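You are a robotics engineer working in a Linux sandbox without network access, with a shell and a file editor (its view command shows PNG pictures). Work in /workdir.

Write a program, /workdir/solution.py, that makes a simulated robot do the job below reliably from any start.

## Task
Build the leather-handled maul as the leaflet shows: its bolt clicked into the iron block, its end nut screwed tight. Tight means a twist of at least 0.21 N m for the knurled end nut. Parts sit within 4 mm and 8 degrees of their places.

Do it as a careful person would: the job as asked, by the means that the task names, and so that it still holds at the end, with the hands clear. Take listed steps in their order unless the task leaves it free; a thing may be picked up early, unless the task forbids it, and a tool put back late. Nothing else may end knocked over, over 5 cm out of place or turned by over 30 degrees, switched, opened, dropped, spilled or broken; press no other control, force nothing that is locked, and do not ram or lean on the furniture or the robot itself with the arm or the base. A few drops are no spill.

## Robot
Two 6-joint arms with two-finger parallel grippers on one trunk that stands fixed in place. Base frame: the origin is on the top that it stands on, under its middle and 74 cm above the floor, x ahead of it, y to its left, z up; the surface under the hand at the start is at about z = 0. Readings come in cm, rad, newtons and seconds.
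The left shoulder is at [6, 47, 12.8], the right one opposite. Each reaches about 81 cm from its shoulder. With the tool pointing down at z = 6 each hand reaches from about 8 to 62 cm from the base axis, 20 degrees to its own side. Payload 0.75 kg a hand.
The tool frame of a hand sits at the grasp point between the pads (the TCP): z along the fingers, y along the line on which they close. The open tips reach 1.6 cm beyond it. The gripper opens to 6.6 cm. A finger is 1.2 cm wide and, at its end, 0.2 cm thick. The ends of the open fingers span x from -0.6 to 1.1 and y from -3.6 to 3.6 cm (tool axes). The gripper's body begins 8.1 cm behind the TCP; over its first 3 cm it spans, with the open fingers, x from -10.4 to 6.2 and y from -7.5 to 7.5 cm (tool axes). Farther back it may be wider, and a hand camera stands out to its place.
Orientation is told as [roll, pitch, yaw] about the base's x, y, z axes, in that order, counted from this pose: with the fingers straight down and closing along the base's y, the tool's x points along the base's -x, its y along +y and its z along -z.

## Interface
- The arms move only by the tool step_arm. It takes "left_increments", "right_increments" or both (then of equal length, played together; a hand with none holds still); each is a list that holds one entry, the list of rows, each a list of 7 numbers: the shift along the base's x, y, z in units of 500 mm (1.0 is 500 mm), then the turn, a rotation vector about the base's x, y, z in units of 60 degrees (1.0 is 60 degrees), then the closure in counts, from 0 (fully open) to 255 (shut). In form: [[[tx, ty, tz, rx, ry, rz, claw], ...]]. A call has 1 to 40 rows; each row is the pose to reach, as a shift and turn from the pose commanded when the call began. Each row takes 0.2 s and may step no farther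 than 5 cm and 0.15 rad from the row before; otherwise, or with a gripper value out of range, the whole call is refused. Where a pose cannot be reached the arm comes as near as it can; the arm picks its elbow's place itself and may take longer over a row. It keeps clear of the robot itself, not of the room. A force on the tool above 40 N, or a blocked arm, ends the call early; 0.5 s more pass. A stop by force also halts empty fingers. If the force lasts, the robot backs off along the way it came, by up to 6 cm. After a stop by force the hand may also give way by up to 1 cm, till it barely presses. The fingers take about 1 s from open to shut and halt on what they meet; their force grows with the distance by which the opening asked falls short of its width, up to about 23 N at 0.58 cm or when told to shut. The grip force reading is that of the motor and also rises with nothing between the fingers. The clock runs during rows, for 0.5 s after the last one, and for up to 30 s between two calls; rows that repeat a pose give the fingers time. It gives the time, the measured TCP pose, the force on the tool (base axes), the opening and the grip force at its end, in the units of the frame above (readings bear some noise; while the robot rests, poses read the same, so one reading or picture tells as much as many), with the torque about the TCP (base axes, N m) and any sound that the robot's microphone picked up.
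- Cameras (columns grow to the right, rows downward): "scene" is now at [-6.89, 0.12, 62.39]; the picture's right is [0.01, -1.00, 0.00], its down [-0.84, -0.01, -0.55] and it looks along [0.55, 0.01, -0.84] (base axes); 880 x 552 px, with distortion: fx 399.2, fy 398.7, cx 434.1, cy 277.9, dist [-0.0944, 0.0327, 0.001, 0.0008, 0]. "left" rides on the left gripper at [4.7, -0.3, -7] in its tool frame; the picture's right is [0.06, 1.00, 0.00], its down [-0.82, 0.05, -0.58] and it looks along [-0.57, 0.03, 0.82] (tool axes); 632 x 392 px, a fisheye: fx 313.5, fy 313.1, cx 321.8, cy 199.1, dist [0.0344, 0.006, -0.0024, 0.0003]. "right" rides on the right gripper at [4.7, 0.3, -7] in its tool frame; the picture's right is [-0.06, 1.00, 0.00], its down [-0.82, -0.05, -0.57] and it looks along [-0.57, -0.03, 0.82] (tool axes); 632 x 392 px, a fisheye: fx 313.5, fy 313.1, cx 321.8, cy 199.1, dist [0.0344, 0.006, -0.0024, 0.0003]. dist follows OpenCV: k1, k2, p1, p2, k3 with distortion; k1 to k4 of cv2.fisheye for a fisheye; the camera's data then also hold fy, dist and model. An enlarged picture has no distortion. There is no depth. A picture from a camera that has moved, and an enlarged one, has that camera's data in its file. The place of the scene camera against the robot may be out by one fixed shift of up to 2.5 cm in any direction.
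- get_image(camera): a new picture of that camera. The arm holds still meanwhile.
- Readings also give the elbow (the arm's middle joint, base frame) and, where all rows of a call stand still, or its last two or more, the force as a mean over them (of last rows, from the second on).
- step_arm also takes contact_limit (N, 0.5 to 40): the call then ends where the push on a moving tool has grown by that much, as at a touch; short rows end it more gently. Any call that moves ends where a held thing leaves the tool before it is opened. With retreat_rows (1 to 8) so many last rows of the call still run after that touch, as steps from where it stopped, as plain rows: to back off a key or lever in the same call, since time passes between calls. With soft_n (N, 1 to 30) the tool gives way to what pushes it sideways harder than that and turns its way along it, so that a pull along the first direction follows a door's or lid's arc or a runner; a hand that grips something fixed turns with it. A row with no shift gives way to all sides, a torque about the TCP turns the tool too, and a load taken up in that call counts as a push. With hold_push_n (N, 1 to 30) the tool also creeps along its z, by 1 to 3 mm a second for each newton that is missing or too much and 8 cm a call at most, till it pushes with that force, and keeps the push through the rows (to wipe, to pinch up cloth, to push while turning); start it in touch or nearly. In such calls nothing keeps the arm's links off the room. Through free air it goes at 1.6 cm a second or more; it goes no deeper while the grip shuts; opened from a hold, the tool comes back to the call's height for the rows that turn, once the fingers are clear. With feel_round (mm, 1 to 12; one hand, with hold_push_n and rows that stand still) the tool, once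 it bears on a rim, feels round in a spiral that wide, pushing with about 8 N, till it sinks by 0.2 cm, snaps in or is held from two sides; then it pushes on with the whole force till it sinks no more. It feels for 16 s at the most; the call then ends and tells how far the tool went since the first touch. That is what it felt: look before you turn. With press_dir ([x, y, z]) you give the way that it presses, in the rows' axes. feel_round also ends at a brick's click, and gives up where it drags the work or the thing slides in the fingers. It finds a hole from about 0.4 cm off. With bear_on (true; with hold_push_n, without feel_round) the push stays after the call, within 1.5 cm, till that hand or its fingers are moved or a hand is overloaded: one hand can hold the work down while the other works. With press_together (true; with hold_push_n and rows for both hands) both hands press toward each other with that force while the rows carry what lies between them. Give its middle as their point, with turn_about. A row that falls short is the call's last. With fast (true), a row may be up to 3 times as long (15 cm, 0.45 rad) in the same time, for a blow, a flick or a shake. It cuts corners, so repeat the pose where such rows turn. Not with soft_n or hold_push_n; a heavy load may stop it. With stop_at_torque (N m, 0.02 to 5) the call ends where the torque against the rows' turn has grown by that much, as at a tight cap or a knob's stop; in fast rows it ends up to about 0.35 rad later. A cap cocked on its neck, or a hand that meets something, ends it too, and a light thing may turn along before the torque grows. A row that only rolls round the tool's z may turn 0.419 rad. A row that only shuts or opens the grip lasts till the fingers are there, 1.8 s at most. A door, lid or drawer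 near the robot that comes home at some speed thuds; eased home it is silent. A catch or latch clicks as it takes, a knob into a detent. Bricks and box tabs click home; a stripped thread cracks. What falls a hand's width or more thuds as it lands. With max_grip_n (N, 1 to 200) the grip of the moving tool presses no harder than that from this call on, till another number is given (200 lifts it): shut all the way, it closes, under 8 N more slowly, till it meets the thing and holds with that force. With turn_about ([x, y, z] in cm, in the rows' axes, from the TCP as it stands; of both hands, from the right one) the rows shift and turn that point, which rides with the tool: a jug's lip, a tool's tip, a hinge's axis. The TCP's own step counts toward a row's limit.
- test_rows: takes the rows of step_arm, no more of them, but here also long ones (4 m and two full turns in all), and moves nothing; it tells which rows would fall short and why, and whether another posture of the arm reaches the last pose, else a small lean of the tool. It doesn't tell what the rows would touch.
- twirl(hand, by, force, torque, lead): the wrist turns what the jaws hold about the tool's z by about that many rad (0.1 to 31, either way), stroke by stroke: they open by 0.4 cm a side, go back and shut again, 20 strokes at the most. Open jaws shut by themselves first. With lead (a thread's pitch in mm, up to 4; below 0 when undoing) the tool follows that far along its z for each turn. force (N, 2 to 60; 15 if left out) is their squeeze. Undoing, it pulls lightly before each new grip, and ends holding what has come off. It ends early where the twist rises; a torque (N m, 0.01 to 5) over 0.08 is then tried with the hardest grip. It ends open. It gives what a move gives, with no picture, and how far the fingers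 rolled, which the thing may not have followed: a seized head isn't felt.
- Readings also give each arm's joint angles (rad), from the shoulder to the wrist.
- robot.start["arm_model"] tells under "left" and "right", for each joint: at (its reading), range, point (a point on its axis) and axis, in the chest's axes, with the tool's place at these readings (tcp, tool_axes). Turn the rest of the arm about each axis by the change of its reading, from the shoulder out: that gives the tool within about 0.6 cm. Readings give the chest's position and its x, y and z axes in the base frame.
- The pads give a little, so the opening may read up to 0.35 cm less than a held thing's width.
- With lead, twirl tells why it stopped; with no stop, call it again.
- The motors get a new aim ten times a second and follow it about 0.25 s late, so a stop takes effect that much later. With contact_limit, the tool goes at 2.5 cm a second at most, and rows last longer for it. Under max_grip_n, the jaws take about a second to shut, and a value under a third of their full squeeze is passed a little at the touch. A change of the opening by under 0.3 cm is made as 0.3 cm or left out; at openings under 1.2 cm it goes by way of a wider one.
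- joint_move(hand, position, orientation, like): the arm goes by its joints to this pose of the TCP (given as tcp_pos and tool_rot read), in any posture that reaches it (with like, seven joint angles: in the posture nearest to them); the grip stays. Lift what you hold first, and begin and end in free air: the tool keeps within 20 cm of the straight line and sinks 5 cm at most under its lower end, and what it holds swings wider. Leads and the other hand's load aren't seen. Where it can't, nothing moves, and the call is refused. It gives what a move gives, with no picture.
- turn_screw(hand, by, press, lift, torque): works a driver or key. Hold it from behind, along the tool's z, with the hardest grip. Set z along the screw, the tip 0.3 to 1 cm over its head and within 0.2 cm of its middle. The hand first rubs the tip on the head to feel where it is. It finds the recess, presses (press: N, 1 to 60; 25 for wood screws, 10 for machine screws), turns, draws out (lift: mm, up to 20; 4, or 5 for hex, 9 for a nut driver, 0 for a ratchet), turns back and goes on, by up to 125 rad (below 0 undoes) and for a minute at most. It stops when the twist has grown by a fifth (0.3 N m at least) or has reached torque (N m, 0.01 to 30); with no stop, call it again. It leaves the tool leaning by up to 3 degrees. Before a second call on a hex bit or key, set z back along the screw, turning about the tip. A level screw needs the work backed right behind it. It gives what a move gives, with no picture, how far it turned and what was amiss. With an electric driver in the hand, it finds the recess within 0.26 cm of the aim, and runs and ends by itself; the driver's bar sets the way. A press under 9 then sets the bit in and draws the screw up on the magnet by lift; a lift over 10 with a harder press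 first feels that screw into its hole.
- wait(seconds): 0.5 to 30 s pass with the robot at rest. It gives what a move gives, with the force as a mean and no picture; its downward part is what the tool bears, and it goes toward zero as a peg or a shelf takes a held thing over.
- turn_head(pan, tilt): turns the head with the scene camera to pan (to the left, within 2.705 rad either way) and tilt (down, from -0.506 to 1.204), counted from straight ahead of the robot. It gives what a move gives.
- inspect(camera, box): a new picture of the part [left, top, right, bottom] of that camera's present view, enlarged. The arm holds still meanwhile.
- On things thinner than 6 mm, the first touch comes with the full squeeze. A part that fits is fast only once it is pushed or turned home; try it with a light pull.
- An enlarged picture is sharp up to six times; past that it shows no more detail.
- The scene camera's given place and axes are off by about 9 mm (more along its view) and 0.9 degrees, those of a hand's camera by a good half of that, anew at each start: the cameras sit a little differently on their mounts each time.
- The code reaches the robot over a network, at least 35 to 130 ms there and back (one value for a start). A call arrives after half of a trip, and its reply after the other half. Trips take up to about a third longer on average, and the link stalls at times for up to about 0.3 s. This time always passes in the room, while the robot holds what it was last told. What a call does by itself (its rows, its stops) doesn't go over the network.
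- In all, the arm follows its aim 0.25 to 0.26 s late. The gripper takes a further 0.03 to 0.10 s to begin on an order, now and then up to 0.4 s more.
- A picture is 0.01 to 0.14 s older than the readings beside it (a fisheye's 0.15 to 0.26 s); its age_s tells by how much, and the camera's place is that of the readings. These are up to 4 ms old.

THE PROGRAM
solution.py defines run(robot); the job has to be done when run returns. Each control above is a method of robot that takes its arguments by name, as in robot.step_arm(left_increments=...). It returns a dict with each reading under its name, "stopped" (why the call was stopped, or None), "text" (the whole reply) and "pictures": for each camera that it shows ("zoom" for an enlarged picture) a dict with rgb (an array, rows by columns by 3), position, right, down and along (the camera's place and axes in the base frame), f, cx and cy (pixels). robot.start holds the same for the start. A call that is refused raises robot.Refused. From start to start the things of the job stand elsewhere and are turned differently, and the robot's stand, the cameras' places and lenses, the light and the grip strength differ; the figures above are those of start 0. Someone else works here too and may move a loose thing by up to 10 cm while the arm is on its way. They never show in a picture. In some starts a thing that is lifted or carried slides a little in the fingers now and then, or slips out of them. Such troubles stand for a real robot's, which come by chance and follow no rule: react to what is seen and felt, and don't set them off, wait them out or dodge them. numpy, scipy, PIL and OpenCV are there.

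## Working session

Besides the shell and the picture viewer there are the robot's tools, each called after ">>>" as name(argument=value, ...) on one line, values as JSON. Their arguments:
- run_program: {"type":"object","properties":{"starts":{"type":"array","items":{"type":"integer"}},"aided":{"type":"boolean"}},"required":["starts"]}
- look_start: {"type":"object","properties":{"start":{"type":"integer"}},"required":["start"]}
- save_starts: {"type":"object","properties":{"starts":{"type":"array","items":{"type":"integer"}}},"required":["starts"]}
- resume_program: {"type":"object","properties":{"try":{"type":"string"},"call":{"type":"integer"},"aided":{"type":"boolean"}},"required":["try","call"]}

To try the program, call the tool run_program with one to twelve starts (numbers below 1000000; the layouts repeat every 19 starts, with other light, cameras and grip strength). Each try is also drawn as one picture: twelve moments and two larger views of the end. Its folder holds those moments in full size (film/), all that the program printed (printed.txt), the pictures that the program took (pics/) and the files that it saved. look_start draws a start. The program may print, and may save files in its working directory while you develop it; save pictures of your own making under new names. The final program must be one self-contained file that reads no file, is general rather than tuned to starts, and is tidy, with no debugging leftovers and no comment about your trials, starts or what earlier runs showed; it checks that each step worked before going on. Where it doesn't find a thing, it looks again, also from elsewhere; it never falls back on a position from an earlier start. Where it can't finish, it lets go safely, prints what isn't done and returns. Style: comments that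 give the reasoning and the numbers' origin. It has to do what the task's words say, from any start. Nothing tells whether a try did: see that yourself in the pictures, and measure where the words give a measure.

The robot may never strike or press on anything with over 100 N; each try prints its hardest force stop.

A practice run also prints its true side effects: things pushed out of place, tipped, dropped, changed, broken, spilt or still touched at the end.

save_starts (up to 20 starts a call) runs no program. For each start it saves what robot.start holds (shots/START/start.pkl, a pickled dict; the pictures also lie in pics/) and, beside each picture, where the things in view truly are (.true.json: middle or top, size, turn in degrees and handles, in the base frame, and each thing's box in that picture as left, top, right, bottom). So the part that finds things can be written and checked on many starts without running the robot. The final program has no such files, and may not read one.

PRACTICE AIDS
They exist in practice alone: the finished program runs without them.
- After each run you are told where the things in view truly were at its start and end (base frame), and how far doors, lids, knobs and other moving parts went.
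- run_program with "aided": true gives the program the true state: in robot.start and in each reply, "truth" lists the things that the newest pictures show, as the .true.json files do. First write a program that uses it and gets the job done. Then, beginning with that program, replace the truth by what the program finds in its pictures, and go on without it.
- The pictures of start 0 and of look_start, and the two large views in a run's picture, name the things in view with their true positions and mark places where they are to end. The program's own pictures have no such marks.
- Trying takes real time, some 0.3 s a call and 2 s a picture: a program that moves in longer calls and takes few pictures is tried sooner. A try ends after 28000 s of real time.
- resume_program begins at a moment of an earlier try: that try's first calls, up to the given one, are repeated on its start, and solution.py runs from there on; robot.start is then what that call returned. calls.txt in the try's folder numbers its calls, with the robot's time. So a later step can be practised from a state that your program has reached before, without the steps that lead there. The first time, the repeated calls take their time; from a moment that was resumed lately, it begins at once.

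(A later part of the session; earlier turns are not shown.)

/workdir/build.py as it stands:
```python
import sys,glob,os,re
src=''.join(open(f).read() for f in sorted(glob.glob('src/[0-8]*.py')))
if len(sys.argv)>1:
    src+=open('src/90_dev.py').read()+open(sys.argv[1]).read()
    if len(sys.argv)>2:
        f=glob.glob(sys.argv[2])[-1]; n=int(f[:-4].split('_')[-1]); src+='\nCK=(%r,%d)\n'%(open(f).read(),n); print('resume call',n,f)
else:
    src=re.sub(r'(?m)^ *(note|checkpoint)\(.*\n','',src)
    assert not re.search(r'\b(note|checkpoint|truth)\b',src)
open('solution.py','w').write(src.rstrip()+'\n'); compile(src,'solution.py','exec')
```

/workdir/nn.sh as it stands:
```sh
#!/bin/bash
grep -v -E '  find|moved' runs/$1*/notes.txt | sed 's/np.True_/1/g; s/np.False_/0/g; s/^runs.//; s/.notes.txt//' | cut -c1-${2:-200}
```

>>> run_program(starts=[40,41,42,43,44,45,46,47])

```text
start 40: the program ran to its end; ended at 350 s after 150 calls; force stops 0; side effects: none; picture: runs/043_start40/film.png
truly, at the start (base frame, cm): iron block middle [36.3, 1.4, 1.8], turned -89.0 degrees; nylon maul head middle [35.1, 16.0, 3.2], turned -90.0 degrees; brass end plate middle [25.8, 30.5, 0.9], turned -90.0 degrees; brass end plate middle [25.8, 22.5, 0.9], turned -90.0 degrees; silver ferrule middle [25.8, 15.0, 1.2], turned -90.0 degrees; steel core weight middle [35.3, 23.0, 3.1], turned -90.0 degrees; tan leather grip ring middle [34.8, -16.5, 1.2], turned -90.0 degrees; black leather grip ring middle [26.3, -16.5, 1.2], turned -90.0 degrees; black leather grip ring middle [34.8, -30.5, 1.2], turned -90.0 degrees; red leather grip ring middle [34.8, -23.5, 1.2], turned -90.0 degrees; tan leather grip ring middle [26.3, -23.5, 1.2], turned -90.0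 degrees; brass pommel middle [13.3, -34.3, 0.7], turned -6.0 degrees; long hex bolt middle [35.3, 30.5, 10.6], turned -90.0 degrees; knurled end nut middle [30.8, -37.0, 1.4], turned -90.0 degrees; grip parts tray middle [30.3, -26.5, 0.7], turned -90.0 degrees; head parts tray middle [30.3, 23.0, 0.9], turned -90.0 degrees
truly, at the end (base frame, cm): iron block middle [36.3, 1.4, 1.8], turned -89.0 degrees; nylon maul head middle [35.1, 16.0, 3.2], turned -90.0 degrees; brass end plate middle [36.3, 1.4, 4.1], turned -16.0 degrees; brass end plate middle [25.8, 22.5, 0.9], turned -90.0 degrees; silver ferrule middle [25.8, 15.0, 1.2], turned -90.0 degrees; steel core weight middle [35.3, 23.0, 3.1], turned -90.0 degrees; tan leather grip ring middle [34.8, -16.5, 1.2], turned -90.0 degrees; black leather grip ring middle [26.3, -16.5, 1.2], turned -90.0 degrees; black leather grip ring middle [34.8, -30.5, 1.2], turned -90.0 degrees; red leather grip ring middle [34.8, -23.5, 1.2], turned -90.0 degrees; tan leather grip ring middle [26.3, -23.5, 1.2], turned -90.0 degrees; brass pommel middle [13.3, -34.3, 0.7], turned -6.0 degrees; long hex bolt middle [36.3, 1.4, 12.4], turned -89.0 degrees; knurled end nut middle [30.8, -37.0, 1.4], turned -90.0 degrees; grip parts tray middle [30.3, -26.5, 0.7], turned -90.0 degrees; head parts tray middle [30.3, 23.0, 0.9], turned -90.0 degrees
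Trouble: DROPPED.

start 41: the program ran to its end; ended at 545 s after 208 calls; force stops 0; side effects: none; picture: runs/043_start41/film.png
truly, at the start (base frame, cm): iron block middle [25.8, 4.4, 1.8], turned 18.0 degrees; nylon maul head middle [25.1, 21.0, 3.2], turned -90.0 degrees; brass end plate middle [15.8, 35.5, 0.9], turned -90.0 degrees; brass end plate middle [15.8, 27.5, 0.9], turned -90.0 degrees; silver ferrule middle [15.8, 20.0, 1.2], turned -90.0 degrees; steel core weight middle [25.3, 28.0, 3.1], turned -90.0 degrees; tan leather grip ring middle [24.8, -11.5, 1.2], turned -90.0 degrees; black leather grip ring middle [16.3, -11.5, 1.2], turned -90.0 degrees; black leather grip ring middle [24.8, -25.5, 1.2], turned -90.0 degrees; red leather grip ring middle [24.8, -18.5, 1.2], turned -90.0 degrees; tan leather grip ring middle [16.3, -18.5, 1.2], turned -90.0 degrees; brass pommel middle [5.9, -26.4, 0.7], turned 68.0 degrees; long hex bolt middle [25.3, 35.5, 10.6], turned -90.0 degrees; knurled end nut middle [20.8, -32.0, 1.4], turned -90.0 degrees; leaflet middle [47.3, 14.1, 13.3], turned -83.0 degrees; head parts tray middle [20.3, 28.0, 0.9], turned -90.0 degrees
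truly, at the end (base frame, cm): iron block middle [25.8, 4.4, 1.8], turned 18.0 degrees; nylon maul head middle [25.1, 21.0, 3.2], turned -90.0 degrees; brass end plate middle [15.8, 35.5, 0.9], turned -90.0 degrees; brass end plate middle [25.8, 4.4, 4.1], turned -146.0 degrees; silver ferrule middle [15.8, 20.0, 1.2], turned -90.0 degrees; steel core weight middle [25.3, 28.0, 3.1], turned -90.0 degrees; tan leather grip ring middle [24.8, -11.5, 1.2], turned -90.0 degrees; black leather grip ring middle [16.3, -11.5, 1.2], turned -90.0 degrees; black leather grip ring middle [24.8, -25.5, 1.2], turned -90.0 degrees; red leather grip ring middle [24.8, -18.5, 1.2], turned -90.0 degrees; tan leather grip ring middle [16.3, -18.5, 1.2], turned -90.0 degrees; brass pommel middle [5.9, -26.4, 0.7], turned 68.0 degrees; long hex bolt middle [25.8, 4.4, 12.4], turned 18.0 degrees; knurled end nut middle [20.8, -32.0, 1.4], turned -90.0 degrees; head parts tray middle [20.3, 28.0, 0.9], turned -90.0 degrees; grip parts tray middle [20.3, -21.5, 0.7], turned -90.0 degrees
Trouble: DROPPED.
Trouble: the end plate had to be set down for a better hold.

start 42: the program ran to its end; ended at 367 s after 159 calls; force stops 0; side effects: none; picture: runs/043_start42/film.png
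truly, at the start (base frame, cm): iron block middle [24.2, -8.3, 1.8], turned -89.0 degrees; nylon maul head middle [30.1, 11.0, 3.2], turned -90.0 degrees; brass end plate middle [20.8, 25.5, 0.9], turned -90.0 degrees; brass end plate middle [20.8, 17.5, 0.9], turned -90.0 degrees; silver ferrule middle [20.8, 10.0, 1.2], turned -90.0 degrees; steel core weight middle [30.3, 18.0, 3.1], turned -90.0 degrees; tan leather grip ring middle [29.8, -21.5, 1.2], turned -90.0 degrees; black leather grip ring middle [21.3, -21.5, 1.2], turned -90.0 degrees; black leather grip ring middle [29.8, -35.5, 1.2], turned -90.0 degrees; red leather grip ring middle [29.8, -28.5, 1.2], turned -90.0 degrees; tan leather grip ring middle [21.3, -28.5, 1.2], turned -90.0 degrees; brass pommel middle [21.3, -36.0, 1.1], turned -90.0 degrees; long hex bolt middle [30.3, 25.5, 10.6], turned -90.0 degrees; knurled end nut middle [25.8, -42.0, 1.4], turned -90.0 degrees; head parts tray middle [25.3, 18.0, 0.9], turned -90.0 degrees; leaflet middle [53.6, 5.0, 13.3], turned -92.0 degrees
truly, at the end (base frame, cm): iron block middle [24.2, -8.3, 1.8], turned -89.0 degrees; nylon maul head middle [30.1, 11.0, 3.2], turned -90.0 degrees; brass end plate middle [24.2, -8.3, 4.1], turned 32.0 degrees; brass end plate middle [20.8, 17.5, 0.9], turned -90.0 degrees; silver ferrule middle [20.8, 10.0, 1.2], turned -90.0 degrees; steel core weight middle [30.3, 18.0, 3.1], turned -90.0 degrees; tan leather grip ring middle [29.8, -21.5, 1.2], turned -90.0 degrees; black leather grip ring middle [21.3, -21.5, 1.2], turned -90.0 degrees; black leather grip ring middle [29.8, -35.5, 1.2], turned -90.0 degrees; red leather grip ring middle [29.8, -28.5, 1.2], turned -90.0 degrees; tan leather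 grip ring middle [21.3, -28.5, 1.2], turned -90.0 degrees; brass pommel middle [21.3, -36.0, 1.1], turned -90.0 degrees; long hex bolt middle [24.2, -8.3, 12.4], turned -29.0 degrees; knurled end nut middle [25.8, -42.0, 1.4], turned -90.0 degrees; grip parts tray middle [25.3, -31.5, 0.7], turned -90.0 degrees; head parts tray middle [25.3, 18.0, 0.9], turned -90.0 degrees
Trouble: DROPPED.
Trouble: row 24 steps farther than a row can; nothing moved.

start 43: the program ran to its end; ended at 297 s after 141 calls; force stops 0; side effects: none; picture: runs/043_start43/film.png
truly, at the start (base frame, cm): iron block middle [31.7, -7.0, 1.8], turned 103.0 degrees; nylon maul head middle [30.1, 11.0, 3.2], turned -90.0 degrees; brass end plate middle [20.8, 25.5, 0.9], turned -90.0 degrees; brass end plate middle [20.8, 17.5, 0.9], turned -90.0 degrees; silver ferrule middle [20.8, 10.0, 1.2], turned -90.0 degrees; steel core weight middle [30.3, 18.0, 3.1], turned -90.0 degrees; tan leather grip ring middle [29.2, -21.4, 1.2], turned -93.0 degrees; black leather grip ring middle [20.8, -20.9, 1.2], turned -93.0 degrees; black leather grip ring middle [28.4, -35.4, 1.2], turned -93.0 degrees; red leather grip ring middle [28.8, -28.4, 1.2], turned -93.0 degrees; tan leather grip ring middle [20.3, -27.9, 1.2], turned -93.0 degrees; brass pommel middle [19.9, -35.4, 1.1], turned -93.0 degrees; long hex bolt middle [30.3, 25.5, 10.6], turned -90.0 degrees; knurled end nut middle [24.0, -41.7, 1.4], turned -93.0 degrees; leaflet middle [51.9, 2.8, 13.3], turned -90.0 degrees; head parts tray middle [25.3, 18.0, 0.9], turned -90.0 degrees
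truly, at the end (base frame, cm): iron block middle [31.7, -7.0, 1.8], turned 103.0 degrees; nylon maul head middle [30.1, 11.0, 3.2], turned -90.0 degrees; brass end plate middle [31.7, -7.0, 4.1], turned -16.0 degrees; brass end plate middle [20.8, 17.5, 0.9], turned -90.0 degrees; silver ferrule middle [20.8, 10.0, 1.2], turned -90.0 degrees; steel core weight middle [30.3, 18.0, 3.1], turned -90.0 degrees; tan leather grip ring middle [29.2, -21.4, 1.2], turned -93.0 degrees; black leather grip ring middle [20.8, -20.9, 1.2], turned -93.0 degrees; black leather grip ring middle [28.4, -35.4, 1.2], turned -93.0 degrees; red leather grip ring middle [28.8, -28.4, 1.2], turned -93.0 degrees; tan leather grip ring middle [20.3, -27.9, 1.2], turned -93.0 degrees; brass pommel middle [19.9, -35.4, 1.1], turned -93.0 degrees; long hex bolt middle [31.7, -7.0, 12.4], turned -77.0 degrees; knurled end nut middle [24.0, -41.7, 1.4], turned -93.0 degrees; grip parts tray middle [24.2, -31.2, 0.7], turned -93.0 degrees; head parts tray middle [25.3, 18.0, 0.9], turned -90.0 degrees
Trouble: DROPPED.

start 44: the program ran to its end; ended at 401 s after 191 calls; force stops 0; side effects: none; picture: runs/043_start44/film.png
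truly, at the start (base frame, cm): iron block middle [32.3, -10.6, 1.8], turned 8.0 degrees; nylon maul head middle [30.1, 6.0, 3.2], turned -90.0 degrees; brass end plate middle [20.8, 20.5, 0.9], turned -90.0 degrees; brass end plate middle [20.8, 12.5, 0.9], turned -90.0 degrees; silver ferrule middle [20.8, 5.0, 1.2], turned -90.0 degrees; steel core weight middle [30.3, 13.0, 3.1], turned -90.0 degrees; tan leather grip ring middle [29.8, -26.5, 1.2], turned -90.0 degrees; black leather grip ring middle [21.3, -26.5, 1.2], turned -90.0 degrees; black leather grip ring middle [29.8, -40.5, 1.2], turned -90.0 degrees; red leather grip ring middle [29.8, -33.5, 1.2], turned -90.0 degrees; tan leather grip ring middle [21.3, -33.5, 1.2], turned -90.0 degrees; brass pommel middle [21.3, -41.0, 1.1], turned -90.0 degrees; long hex bolt middle [30.3, 20.5, 10.6], turned -90.0 degrees; knurled end nut middle [25.8, -47.0, 1.4], turned -90.0 degrees; head parts tray middle [25.3, 13.0, 0.9], turned -90.0 degrees; leaflet middle [53.2, -5.5, 13.3], turned -94.0 degrees
truly, at the end (base frame, cm): iron block middle [32.3, -10.6, 1.8], turned 8.0 degrees; nylon maul head middle [30.1, 6.0, 3.2], turned -90.0 degrees; brass end plate middle [32.3, -10.6, 4.1], turned -62.0 degrees; brass end plate middle [20.8, 12.5, 0.9], turned -90.0 degrees; silver ferrule middle [20.8, 5.0, 1.2], turned -90.0 degrees; steel core weight middle [30.3, 13.0, 3.1], turned -90.0 degrees; tan leather grip ring middle [29.8, -26.5, 1.2], turned -90.0 degrees; black leather grip ring middle [21.3, -26.5, 1.2], turned -90.0 degrees; black leather grip ring middle [29.8, -40.5, 1.2], turned -90.0 degrees; red leather grip ring middle [29.8, -33.5, 1.2], turned -90.0 degrees; tan leather grip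 ring middle [21.3, -33.5, 1.2], turned -90.0 degrees; brass pommel middle [21.3, -41.0, 1.1], turned -90.0 degrees; long hex bolt middle [32.3, -10.6, 12.4], turned -112.0 degrees; knurled end nut middle [25.8, -47.0, 1.4], turned -90.0 degrees; grip parts tray middle [25.3, -36.5, 0.7], turned -90.0 degrees; head parts tray middle [25.3, 13.0, 0.9], turned -90.0 degrees
Trouble: DROPPED.

start 45: the program ran to its end; ended at 324 s after 149 calls; force stops 0; side effects: none; picture: runs/043_start45/film.png
truly, at the start (base frame, cm): iron block middle [28.5, -6.5, 1.8], turned 156.0 degrees; nylon maul head middle [30.1, 11.0, 3.2], turned -90.0 degrees; brass end plate middle [20.8, 25.5, 0.9], turned -90.0 degrees; brass end plate middle [20.8, 17.5, 0.9], turned -90.0 degrees; silver ferrule middle [20.8, 10.0, 1.2], turned -90.0 degrees; steel core weight middle [30.3, 18.0, 3.1], turned -90.0 degrees; tan leather grip ring middle [30.0, -21.6, 1.2], turned -91.0 degrees; black leather grip ring middle [21.5, -21.4, 1.2], turned -91.0 degrees; black leather grip ring middle [29.7, -35.6, 1.2], turned -91.0 degrees; red leather grip ring middle [29.8, -28.6, 1.2], turned -91.0 degrees; tan leather grip ring middle [21.4, -28.4, 1.2], turned -91.0 degrees; brass pommel middle [21.2, -35.9, 1.1], turned -91.0 degrees; long hex bolt middle [30.3, 25.5, 10.6], turned -90.0 degrees; knurled end nut middle [25.6, -42.0, 1.4], turned -91.0 degrees; head parts tray middle [25.3, 18.0, 0.9], turned -90.0 degrees; leaflet middle [52.2, -6.2, 13.3], turned -88.0 degrees
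truly, at the end (base frame, cm): iron block middle [28.5, -6.5, 1.8], turned 156.0 degrees; nylon maul head middle [30.1, 11.0, 3.2], turned -90.0 degrees; brass end plate middle [28.5, -6.5, 4.1], turned -98.0 degrees; brass end plate middle [20.8, 17.5, 0.9], turned -90.0 degrees; silver ferrule middle [20.8, 10.0, 1.2], turned -90.0 degrees; steel core weight middle [30.3, 18.0, 3.1], turned -90.0 degrees; tan leather grip ring middle [30.0, -21.6, 1.2], turned -91.0 degrees; black leather grip ring middle [21.5, -21.4, 1.2], turned -91.0 degrees; black leather grip ring middle [29.7, -35.6, 1.2], turned -91.0 degrees; red leather grip ring middle [29.8, -28.6, 1.2], turned -91.0 degrees; tan leather grip ring middle [21.4, -28.4, 1.2], turned -91.0 degrees; brass pommel middle [21.2, -35.9, 1.1], turned -91.0 degrees; long hex bolt middle [28.5, -6.5, 12.4], turned -84.0 degrees; knurled end nut middle [25.6, -42.0, 1.4], turned -91.0 degrees; grip parts tray middle [25.3, -31.5, 0.7], turned -91.0 degrees; head parts tray middle [25.3, 18.0, 0.9], turned -90.0 degrees
Trouble: DROPPED.

start 46: the program ran to its end; ended at 383 s after 211 calls; force stops 0; side effects: none; picture: runs/043_start46/film.png
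truly, at the start (base frame, cm): iron block middle [28.2, 0.8, 1.8], turned 102.0 degrees; nylon maul head middle [25.1, 16.0, 3.2], turned -90.0 degrees; brass end plate middle [15.8, 30.5, 0.9], turned -90.0 degrees; brass end plate middle [15.8, 22.5, 0.9], turned -90.0 degrees; silver ferrule middle [15.8, 15.0, 1.2], turned -90.0 degrees; steel core weight middle [25.3, 23.0, 3.1], turned -90.0 degrees; tan leather grip ring middle [24.8, -16.5, 1.2], turned -90.0 degrees; black leather grip ring middle [16.3, -16.5, 1.2], turned -90.0 degrees; black leather grip ring middle [24.8, -30.5, 1.2], turned -90.0 degrees; red leather grip ring middle [24.8, -23.5, 1.2], turned -90.0 degrees; tan leather grip ring middle [16.3, -23.5, 1.2], turned -90.0 degrees; brass pommel middle [-0.3, -29.8, 0.7], turned -127.0 degrees; long hex bolt middle [25.3, 30.5, 10.6], turned -90.0 degrees; knurled end nut middle [20.8, -37.0, 1.4], turned -90.0 degrees; leaflet middle [50.0, -14.1, 13.3], turned -91.0 degrees; head parts tray middle [20.3, 23.0, 0.9], turned -90.0 degrees
truly, at the end (base frame, cm): iron block middle [28.3, 0.8, 1.8], turned 101.0 degrees; nylon maul head middle [25.1, 16.0, 3.2], turned -90.0 degrees; brass end plate middle [15.8, 30.5, 0.9], turned -90.0 degrees; brass end plate middle [28.2, 0.8, 4.1], turned -111.0 degrees; silver ferrule middle [15.8, 15.0, 1.2], turned -90.0 degrees; steel core weight middle [25.3, 23.0, 3.1], turned -90.0 degrees; tan leather grip ring middle [24.8, -16.5, 1.2], turned -90.0 degrees; black leather grip ring middle [16.3, -16.5, 1.2], turned -90.0 degrees; black leather grip ring middle [24.8, -30.5, 1.2], turned -90.0 degrees; red leather grip ring middle [24.8, -23.5, 1.2], turned -90.0 degrees; tan leather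 grip ring middle [16.3, -23.5, 1.2], turned -90.0 degrees; brass pommel middle [-0.3, -29.8, 0.7], turned -127.0 degrees; long hex bolt middle [28.3, 0.8, 12.4], turned -139.0 degrees; knurled end nut middle [20.8, -37.0, 1.4], turned -90.0 degrees; grip parts tray middle [20.3, -26.5, 0.7], turned -90.0 degrees; head parts tray middle [20.3, 23.0, 0.9], turned -90.0 degrees
Trouble: DROPPED.

start 47: the program ran to its end; ended at 300 s after 145 calls; force stops 0; side effects: none; picture: runs/043_start47/film.png
truly, at the start (base frame, cm): iron block middle [33.2, 7.1, 1.8], turned -2.0 degrees; nylon maul head middle [30.8, 21.0, 3.2], turned -90.0 degrees; brass end plate middle [21.4, 35.5, 0.9], turned -90.0 degrees; brass end plate middle [21.5, 27.5, 0.9], turned -90.0 degrees; silver ferrule middle [21.5, 20.0, 1.2], turned -90.0 degrees; steel core weight middle [31.0, 28.0, 3.1], turned -90.0 degrees; tan leather grip ring middle [31.5, -12.7, 1.2], turned -95.0 degrees; black leather grip ring middle [23.0, -12.1, 1.2], turned -95.0 degrees; black leather grip ring middle [30.4, -26.7, 1.2], turned -95.0 degrees; red leather grip ring middle [30.9, -19.7, 1.2], turned -95.0 degrees; tan leather grip ring middle [22.4, -19.0, 1.2], turned -95.0 degrees; brass pommel middle [21.8, -26.5, 1.1], turned -95.0 degrees; long hex bolt middle [30.9, 35.5, 10.6], turned -90.0 degrees; knurled end nut middle [25.9, -32.9, 1.4], turned -95.0 degrees; head parts tray middle [26.0, 28.0, 0.9], turned -90.0 degrees; leaflet middle [52.3, 2.8, 13.3], turned -93.0 degrees
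truly, at the end (base frame, cm): iron block middle [33.2, 7.1, 1.8], turned -2.0 degrees; nylon maul head middle [30.8, 21.0, 3.2], turned -90.0 degrees; brass end plate middle [21.5, 35.5, 0.9], turned -90.0 degrees; brass end plate middle [33.2, 7.2, 4.1], turned -42.0 degrees; silver ferrule middle [21.5, 20.0, 1.2], turned -90.0 degrees; steel core weight middle [31.0, 28.0, 3.1], turned -90.0 degrees; tan leather grip ring middle [31.5, -12.7, 1.2], turned -95.0 degrees; black leather grip ring middle [23.0, -12.1, 1.2], turned -95.0 degrees; black leather grip ring middle [30.4, -26.7, 1.2], turned -95.0 degrees; red leather grip ring middle [30.9, -19.7, 1.2], turned -95.0 degrees; tan leather grip ring middle [22.4, -19.0, 1.2], turned -95.0 degrees; brass pommel middle [21.8, -26.5, 1.1], turned -95.0 degrees; long hex bolt middle [33.2, 7.1, 12.4], turned -62.0 degrees; knurled end nut middle [25.9, -32.9, 1.4], turned -95.0 degrees; head parts tray middle [26.0, 28.0, 0.9], turned -90.0 degrees; grip parts tray middle [26.2, -22.3, 0.7], turned -95.0 degrees
Trouble: DROPPED.
```

```bash
cd /workdir; for s in 40 41 42 43 44 45 46 47; do echo "== $s"; ./nn.sh 043_start$s 170 | grep -E 'FROM TIP|BESIDE|examine|TROUBLE|took end|plan (left|right) end|Error|Refused' | sed -n '3,$p' | cut -c1-150; done; grep -A14 'steps farther' runs/043_start42/notes.txt | head -30 | cut -c1-160; sed -n '/def follow/,/def look/p' src/40_arm.py
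```

```text
== 40
[94] BESIDE 4.87
[96] TROUBLE DROPPED 
[123] examine end plate [(20.7, 0.82, [33.7, -1.9, 2.3], 0)] None []
[125] examine end plate [(20.0, 0.85, [33.7, -2.0, 2.2], 1)] (0.82, [33.7, -2.0, 2.2], 0) []
[127] plan right end plate 3.08 -34.4 47.0
[133] took end plate [24. 47.] gap 4.99 squeeze 32.5
== 41
[96] FROM TIP
[98] TROUBLE DROPPED 
[131] examine end plate [(13.3, 0.59, [5.2, -2.1, -0.1], 0)] None []
[133] examine end plate [(12.7, 0.61, [5.2, -2.0, -0.1], 0)] (0.59, [5.2, -2.1, -0.1], 0) []
[135] examine end plate [(13.4, 0.58, [5.1, -2.1, -0.2], 0)] (0.58, [5.1, -2.1, -0.2], 0) []
[137] examine end plate [(15.9, 0.69, [5.2, -2.2, -0.2], 0)] (0.69, [5.2, -2.1, -0.2], 0) []
[139] plan right end plate 31.7 -63.06 150.0
[141] plan right end plate 31.32 -71.02 150.0
[143] plan right end plate 31.44 -67.03 150.0
[149] took end plate [ 24. 150.] gap 4.95 squeeze 33.0
[155] TROUBLE the end plate had to be set down for a better hold 
[180] examine end plate [(17.2, 0.68, [6.3, -2.0, -0.2], 0)] None []
[182] examine end plate [(16.2, 0.7, [6.3, -2.0, -0.1], 0)] (0.68, [6.3, -2.0, -0.1], 0) []
[184] plan right end plate 8.06 70.42 47.0
[190] took end plate [160.  47.] gap 5.11 squeeze 32.5
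== 42
[91] BESIDE 4.68
[93] TROUBLE DROPPED 
[111] examine end plate [(17.1, 0.75, [24.1, -3.6, 2.3], 0)] None []
[114] examine end plate [(2.1, 0.35, [22.8, -3.7, 0.8], 8)] (0.75, [23.7, -3.8, 2.2], 0) []
[116] plan right end plate inf -67.68 47.0
[118] plan left end plate 3.67 -37.19 47.0
[124] took end plate [252.  47.] gap 5.01 squeeze 25.9
== 43
[91] BESIDE 5.32
[93] TROUBLE DROPPED 
[111] examine end plate [(19.0, 0.8, [27.0, -7.7, 2.3], 0)] None []
[113] examine end plate [(18.3, 0.84, [26.9, -7.8, 2.2], 0)] (0.8, [27.0, -7.8, 2.2], 0) []
[115] plan right end plate 3.07 -33.89 47.0
[121] took end plate [28. 47.] gap 4.98 squeeze 26.0
== 44
[103] BESIDE 5.11
[105] TROUBLE DROPPED 
[137] examine end plate [(7.2, 0.47, [29.2, -8.6, 2.8], 100)] None []
[139] examine end plate [(7.6, 0.55, [29.5, -8.3, 2.1], 1)] (0.57, [29.6, -8.5, 2.3], 0) []
[141] examine end plate [(21.7, 0.83, [29.5, -8.5, 2.2], 0)] (0.83, [29.5, -8.5, 2.2], 0) []
[143] plan right end plate 3.19 -66.56 47.0
[149] took end plate [352.  47.] gap 5.13 squeeze 32.9
== 45
[93] BESIDE 12.04
[95] TROUBLE DROPPED 
[119] examine end plate [(17.6, 0.77, [25.9, -11.1, 2.3], 0)] None []
[121] examine end plate [(18.9, 0.87, [25.9, -11.1, 2.2], 0)] (0.87, [25.9, -11.1, 2.2], 0) []
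[123] plan right end plate 3.13 -36.95 47.0
[129] took end plate [24. 47.] gap 5.07 squeeze 28.2
== 46
[152] BESIDE 5.29
[154] TROUBLE DROPPED 
[180] examine end plate [(20.1, 0.82, [23.3, 0.6, 2.3], 0)] None []
[182] examine end plate [(18.4, 0.81, [23.4, 0.7, 2.2], 0)] (0.82, [23.4, 0.6, 2.3], 0) []
[184] plan left end plate 2.99 33.5 47.0
[190] took end plate [324.  47.] gap 5.01 squeeze 27.9
== 47
[96] FROM TIP
[98] TROUBLE DROPPED 
[118] examine end plate [(20.0, 0.84, [25.2, 14.2, 0.8], 19)] None []
[120] examine end plate [(19.2, 0.8, [25.1, 14.2, 0.7], 19)] (0.84, [25.2, 14.2, 0.8], 19) []
[122] plan left end plate 2.47 19.76 47.0
[128] took end plate [320.  47.] gap 4.96 squeeze 33.0
[126] TROUBLE row 24 steps farther than a row can; nothing moved 
[127]     moved l miss [-9.  0. -9. 10.  0. -4.] way [0. 0. 0. 0. 0. 0.] [-0.1   0.31  0.23] F [-0.4, 0.1, -8.0]
[129]     moved l miss [-0.47  8.19  3.4   2.78 -1.74 -1.38] way [-1.  1.  1.  1.  1.  1.] [ 0.06 -0.14 -0.3 ] F [-0.6, 0.2, -1.2]
[130]     moved r miss [ 2.72  2.58  3.27  2.79 -3.92 -0.63] way [-1.  1. -1.  1.  1.  1.] [-0.03  0.14 -0.16] F [-2.5, -2.7, -3.3]
[134] survey [('nylon', 0.78, [29.7, 11.4, 0.4]), ('iron ', 0.78, [23.9, -7.9, 0.0]), ('end p', 0.77, [20.4, 17.9, 0.4]), ('end n', 0.76, [25.0, -41.4, 0.4]), (
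[135]     moved r miss [-2.01  6.96 -4.64  5.35  0.4  -4.68] way [ 1.  1.  1.  1. -1. -1.] [ 0.05  0.13 -0.08] F [0.5, -0.1, 3.0]
[136]   find 136 sup 0.74 d [-0.03 -0.09  0.02] [ 0. -0. -0.] t 0.31
[136] see iron block 0.74 [-0.03 -0.09  0.02] z 0.01 lean 0.01
[137]     moved r miss [-4.19  3.67  0.29  7.05 -1.8  -5.5 ] way [ 1.  1.  1. -1. -1.  1.] [ 0.07 -0.11 -0.21] F [-1.2, -0.5, 2.6]
[138]   find 138 sup 0.61 d [ 0.06  0.02 -0.02] [-0. -0. -0.] t 0.22
[138] see iron block 0.61 [ 0.06  0.02 -0.02] z -0.01 lean 0.05
[139]     moved r miss [-3.25 -4.2   6.86  2.09 -0.3  -1.93] way [-1. -1.  1.  1.  1. -1.] [ 0.04 -0.2  -0.15] F [0.8, 3.3, 0.7]
[140]     moved l miss [1.68 6.23 0.61 4.88 7.17 0.02] way [ 1. -1.  1. -1. -1.  1.] [-0.12  0.   -0.49] F [2.2, -10.6, 0.4]
[141]   find 141 sup 0.88 d [-0.12  0.   -0.03] [-0.3 -0.1 -0.1] t 0.36
[141] in hand 0.88 0.88 1 [-0.12  0.   -0.03] [-0.27 -0.13 -0.08]
    def follow(self, path, speed=3.0, opening=None, touching=False, push=(0, 0, 0), **options):
        """Runs along joint readings at `speed` cm a row, easing in and out; gives the reply.

        Each joint is commanded its friction lag beyond where it is to go, so
        that it gets there. What then remains is taken as the arm's sag, unless
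        the hand is `touching` something. `push` is a force for the fingertips to end with.
        """
        if opening is not None:
            self.claw = closure(opening)
        poses = self.pose_at(path)
        steps = np.array([difference(a, b) for a, b in zip(poses, poses[1:])])
        # A row's limits are 5 cm and 0.15 rad; 1.3 is the peak speed of the easing over the mean.
        cost = np.max([np.linalg.norm(steps[:, :3], axis=1) / speed, np.linalg.norm(steps[:, 3:], axis=1) / 0.11,
                       np.abs(np.diff(path, axis=0)).max(1) / 0.16], axis=0)
        marks = np.r_[0, np.cumsum(cost + 1e-9)]
        time = np.linspace(0, 1, int(1.3 * marks[-1]) + 2)[1:]
        eased = (time - 0.3 * np.sin(2 * np.pi * time) / (2 * np.pi)) * marks[-1]
        aims = np.array([np.interp(eased, marks, column) for column in path.T]).T
        # A command that merely lies lower would also push sideways; this one pushes just as asked.
        strain = push @ self.jacobian(path[-1], apply(poses[-1], FINGER_END))[:3] / 100 / STIFFNESS
        sags = [self.sag(path[0]), self.sag(path[-1])]
        place, way, commands = self.joints, np.zeros(6), [self.command - self.strain]
        for aim, share in zip(aims, eased / marks[-1]):
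            moves = np.abs(aim - place) > 3e-4
            way, place = np.where(moves, np.sign(aim - place), way), np.where(moves, aim, place)
            middle = place - self.bias - (1 - share) * sags[0] - share * sags[1]
            kept = np.clip(commands[-1], middle - self.lag, middle + self.lag)
            commands.append(np.where(moves, middle + way * self.lag, kept))
        # Two rows at rest let the arm arrive; a sideways push builds up slowly, over five more.
        slow = 5 * bool(np.any(push[:2]))
        commands = commands[1:] + commands[-1:] * (2 + slow)
        shares = np.interp(np.arange(len(commands)), [-1, 2 + slow], [0, 1])[:, None]
        commands, self.strain = list(commands + shares * strain + (1 - shares) * self.strain), strain
        for first in range(0, len(commands), 40):
            reply = self.send(commands[first:first + 40], **options)
            if reply['stopped']:
                return reply
        note('    moved', self.side[0], 'miss', (self.joints - path[-1]) * 1e3, 'way', way, difference(poses[-1], self.pose)[:3], 'F', reply[self.side + '_wrist_force'])
        if not touching:
            # A fast move ends anywhere in the friction's play, so it teaches less.
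            miss = (self.joints - path[-1]) * np.abs(way) * (0.5 if speed < 2 else 0.2)
            self.bias = self.bias + miss
            self.lag = np.clip(self.lag - 0.4 * way * miss, 0.6 * FRICTION_LAG, 1.7 * FRICTION_LAG)
        return reply

    def sag(self, joints):
        """Of each joint under the hand's weight, whose middle is 11.5 cm behind the TCP."""
        return -SAG * self.jacobian(joints, apply(self.pose_at(joints), (-1.5, 0, -11.5)))[2]

    def anchor(self):
        """Makes the command known. Rows count from it, and at the start or after a stop it can only
        be guessed; joint_move sets it outright. Needs free air."""
        command = self.joints - self.sag(self.joints)
        pose = self.pose_at(command - self.offsets)
        angles = Rotation.from_matrix(pose[:3, :3] @ FINGERS_DOWN).as_euler('xyz')
        try:
            reply = self.robot.joint_move(hand=self.side, position=pose[:3, 3].tolist(), orientation=angles.tolist(),
                                          like=np.insert(command, 2, 0).tolist())
        except self.robot.Refused:
            return
        self.command, self.bias, self.anchored = command, np.zeros(6), True
        self.heed(reply)

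    def send(self, commands, **options):
        """Has the arm run through commands for its joints, a row each."""
        poses = self.pose_at(np.array([self.command, *commands]) - self.offsets)  # as the robot reckons them
        units = np.repeat([50.0, np.radians(60)], 3)
        rows = [[*map(float, difference(poses[0], pose) / units), self.claw] for pose in poses[1:]]
        try:
            reply = self.robot.step_arm(**{self.side + '_increments': [rows]}, **options)
        except self.robot.Refused as refusal:
            self.lose_command()
            raise Trouble(str(refusal))
        self.command = commands[-1]
        self.heed(reply)
        return reply

    def heed(self, reply):
        """Takes in a reply; a move that fell short counts as stopped."""
        for arm in self.arms.values():
            arm.read(reply)
        self.clicked |= 'snap' in (reply.get('heard') or '')  # the microphone's word for a catch that takes
        if not reply['stopped'] and 'out of reach' in reply['text']:
            reply['stopped'] = 'the %s arm fell short' % self.side
        if reply['stopped']:
            self.lose_command()

    def lose_command(self):
        """A call that stopped or fell short leaves the command about where the arm rests."""
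        self.command, self.anchored, self.strain = self.joints - self.bias - self.sag(self.joints), False, np.zeros(6)

    def grip(self, opening, **options):
        self.claw = closure(opening)
        return self.send([self.command] * 2, **options)

    # -- the hand's camera

    def look(self, points, margin):
```

```bash
cd /workdir && rm -rf src_bak8 && cp -r src src_bak8 && python3 build.py && python3 tmp/lint.py; awk 'length>120' solution.py; cp solution.py tmp/final_v3.py; diff tmp/final_v2.py solution.py; wc -l solution.py; grep -nE 'open\(|pickle|truth|note\(|trial|start [0-9]' solution.py
```

```text
unused def run
unused local edges {'_eye'}
817,819c817,820
<         """Whether the two cannot both be there; the bolt counts with its cup."""
<         apart = np.linalg.norm((self.middle - other.middle)[:2])
<         return apart < max(self.kind.radius, 1.4) + max(other.kind.radius, 1.4) - 0.3
---
>         """Whether the two cannot both be there. The bolt counts with its cup; a fallen part may lie on the block."""
>         radii = [BOSS.radius if one.kind is BLOCK and not two.standing else max(one.kind.radius, 1.4)
>                  for one, two in ((self, other), (other, self))]
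>         return np.linalg.norm((self.middle - other.middle)[:2]) < sum(radii) - 0.3
875c876,878
<         return [(self.place[:2], kind.radius, foot + kind.height) for kind, foot in [(BLOCK, 0), *self.parts]]
---
>         """The iron counts 5 mm lower than it is, so that fingertips may come down to a part that lies on it."""
>         stack = [(kind.radius, foot + kind.height) for kind, foot in self.parts]
>         return [(self.place[:2], *size) for size in [(IRON.radius, IRON.height - 0.5), (BOSS.radius, BOSS_TOP), *stack]]
1753a1757,1761
>         # The bare bolt shows its height to 2.5 mm at best: one turn of its thread looks like the next,
>         # and its tip like the part's edge. The calibration, which has its foot at 0, is good to 1.2 mm.
>         bare = level == BOLT_TOP and self.maul.top < level - 3
>         information[8, 8] += bare / 0.12 ** 2
>         pull[8] -= bare / 0.12 ** 2 * axis[2, 3]
1769c1777,1778
<                 weight = np.linalg.inv(fit.covariance + np.outer(along, along) + np.diag([1e-4] * 3 + [2e-5] * 3))
---
>                 noise = np.diag([1e-4, 1e-4, 0.25 ** 2 if bare and k == 1 else 1e-4] + [2e-5] * 3)
>                 weight = np.linalg.inv(fit.covariance + np.outer(along, along) + noise)
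1790c1799,1800
<         return fit.support > 0.35 and abs(fit.pose[2, 3] - foot) < 0.6
---
>         # The rim of the part below bears out up to 0.4 of a missing one; the shiny ferrule shows 0.5 of its edges.
>         return fit.support > 0.45 and abs(fit.pose[2, 3] - foot) < 0.6
1853a1864
>         self.threading = arm
2037d2047
<         self.threading = arm
2088 solution.py
```

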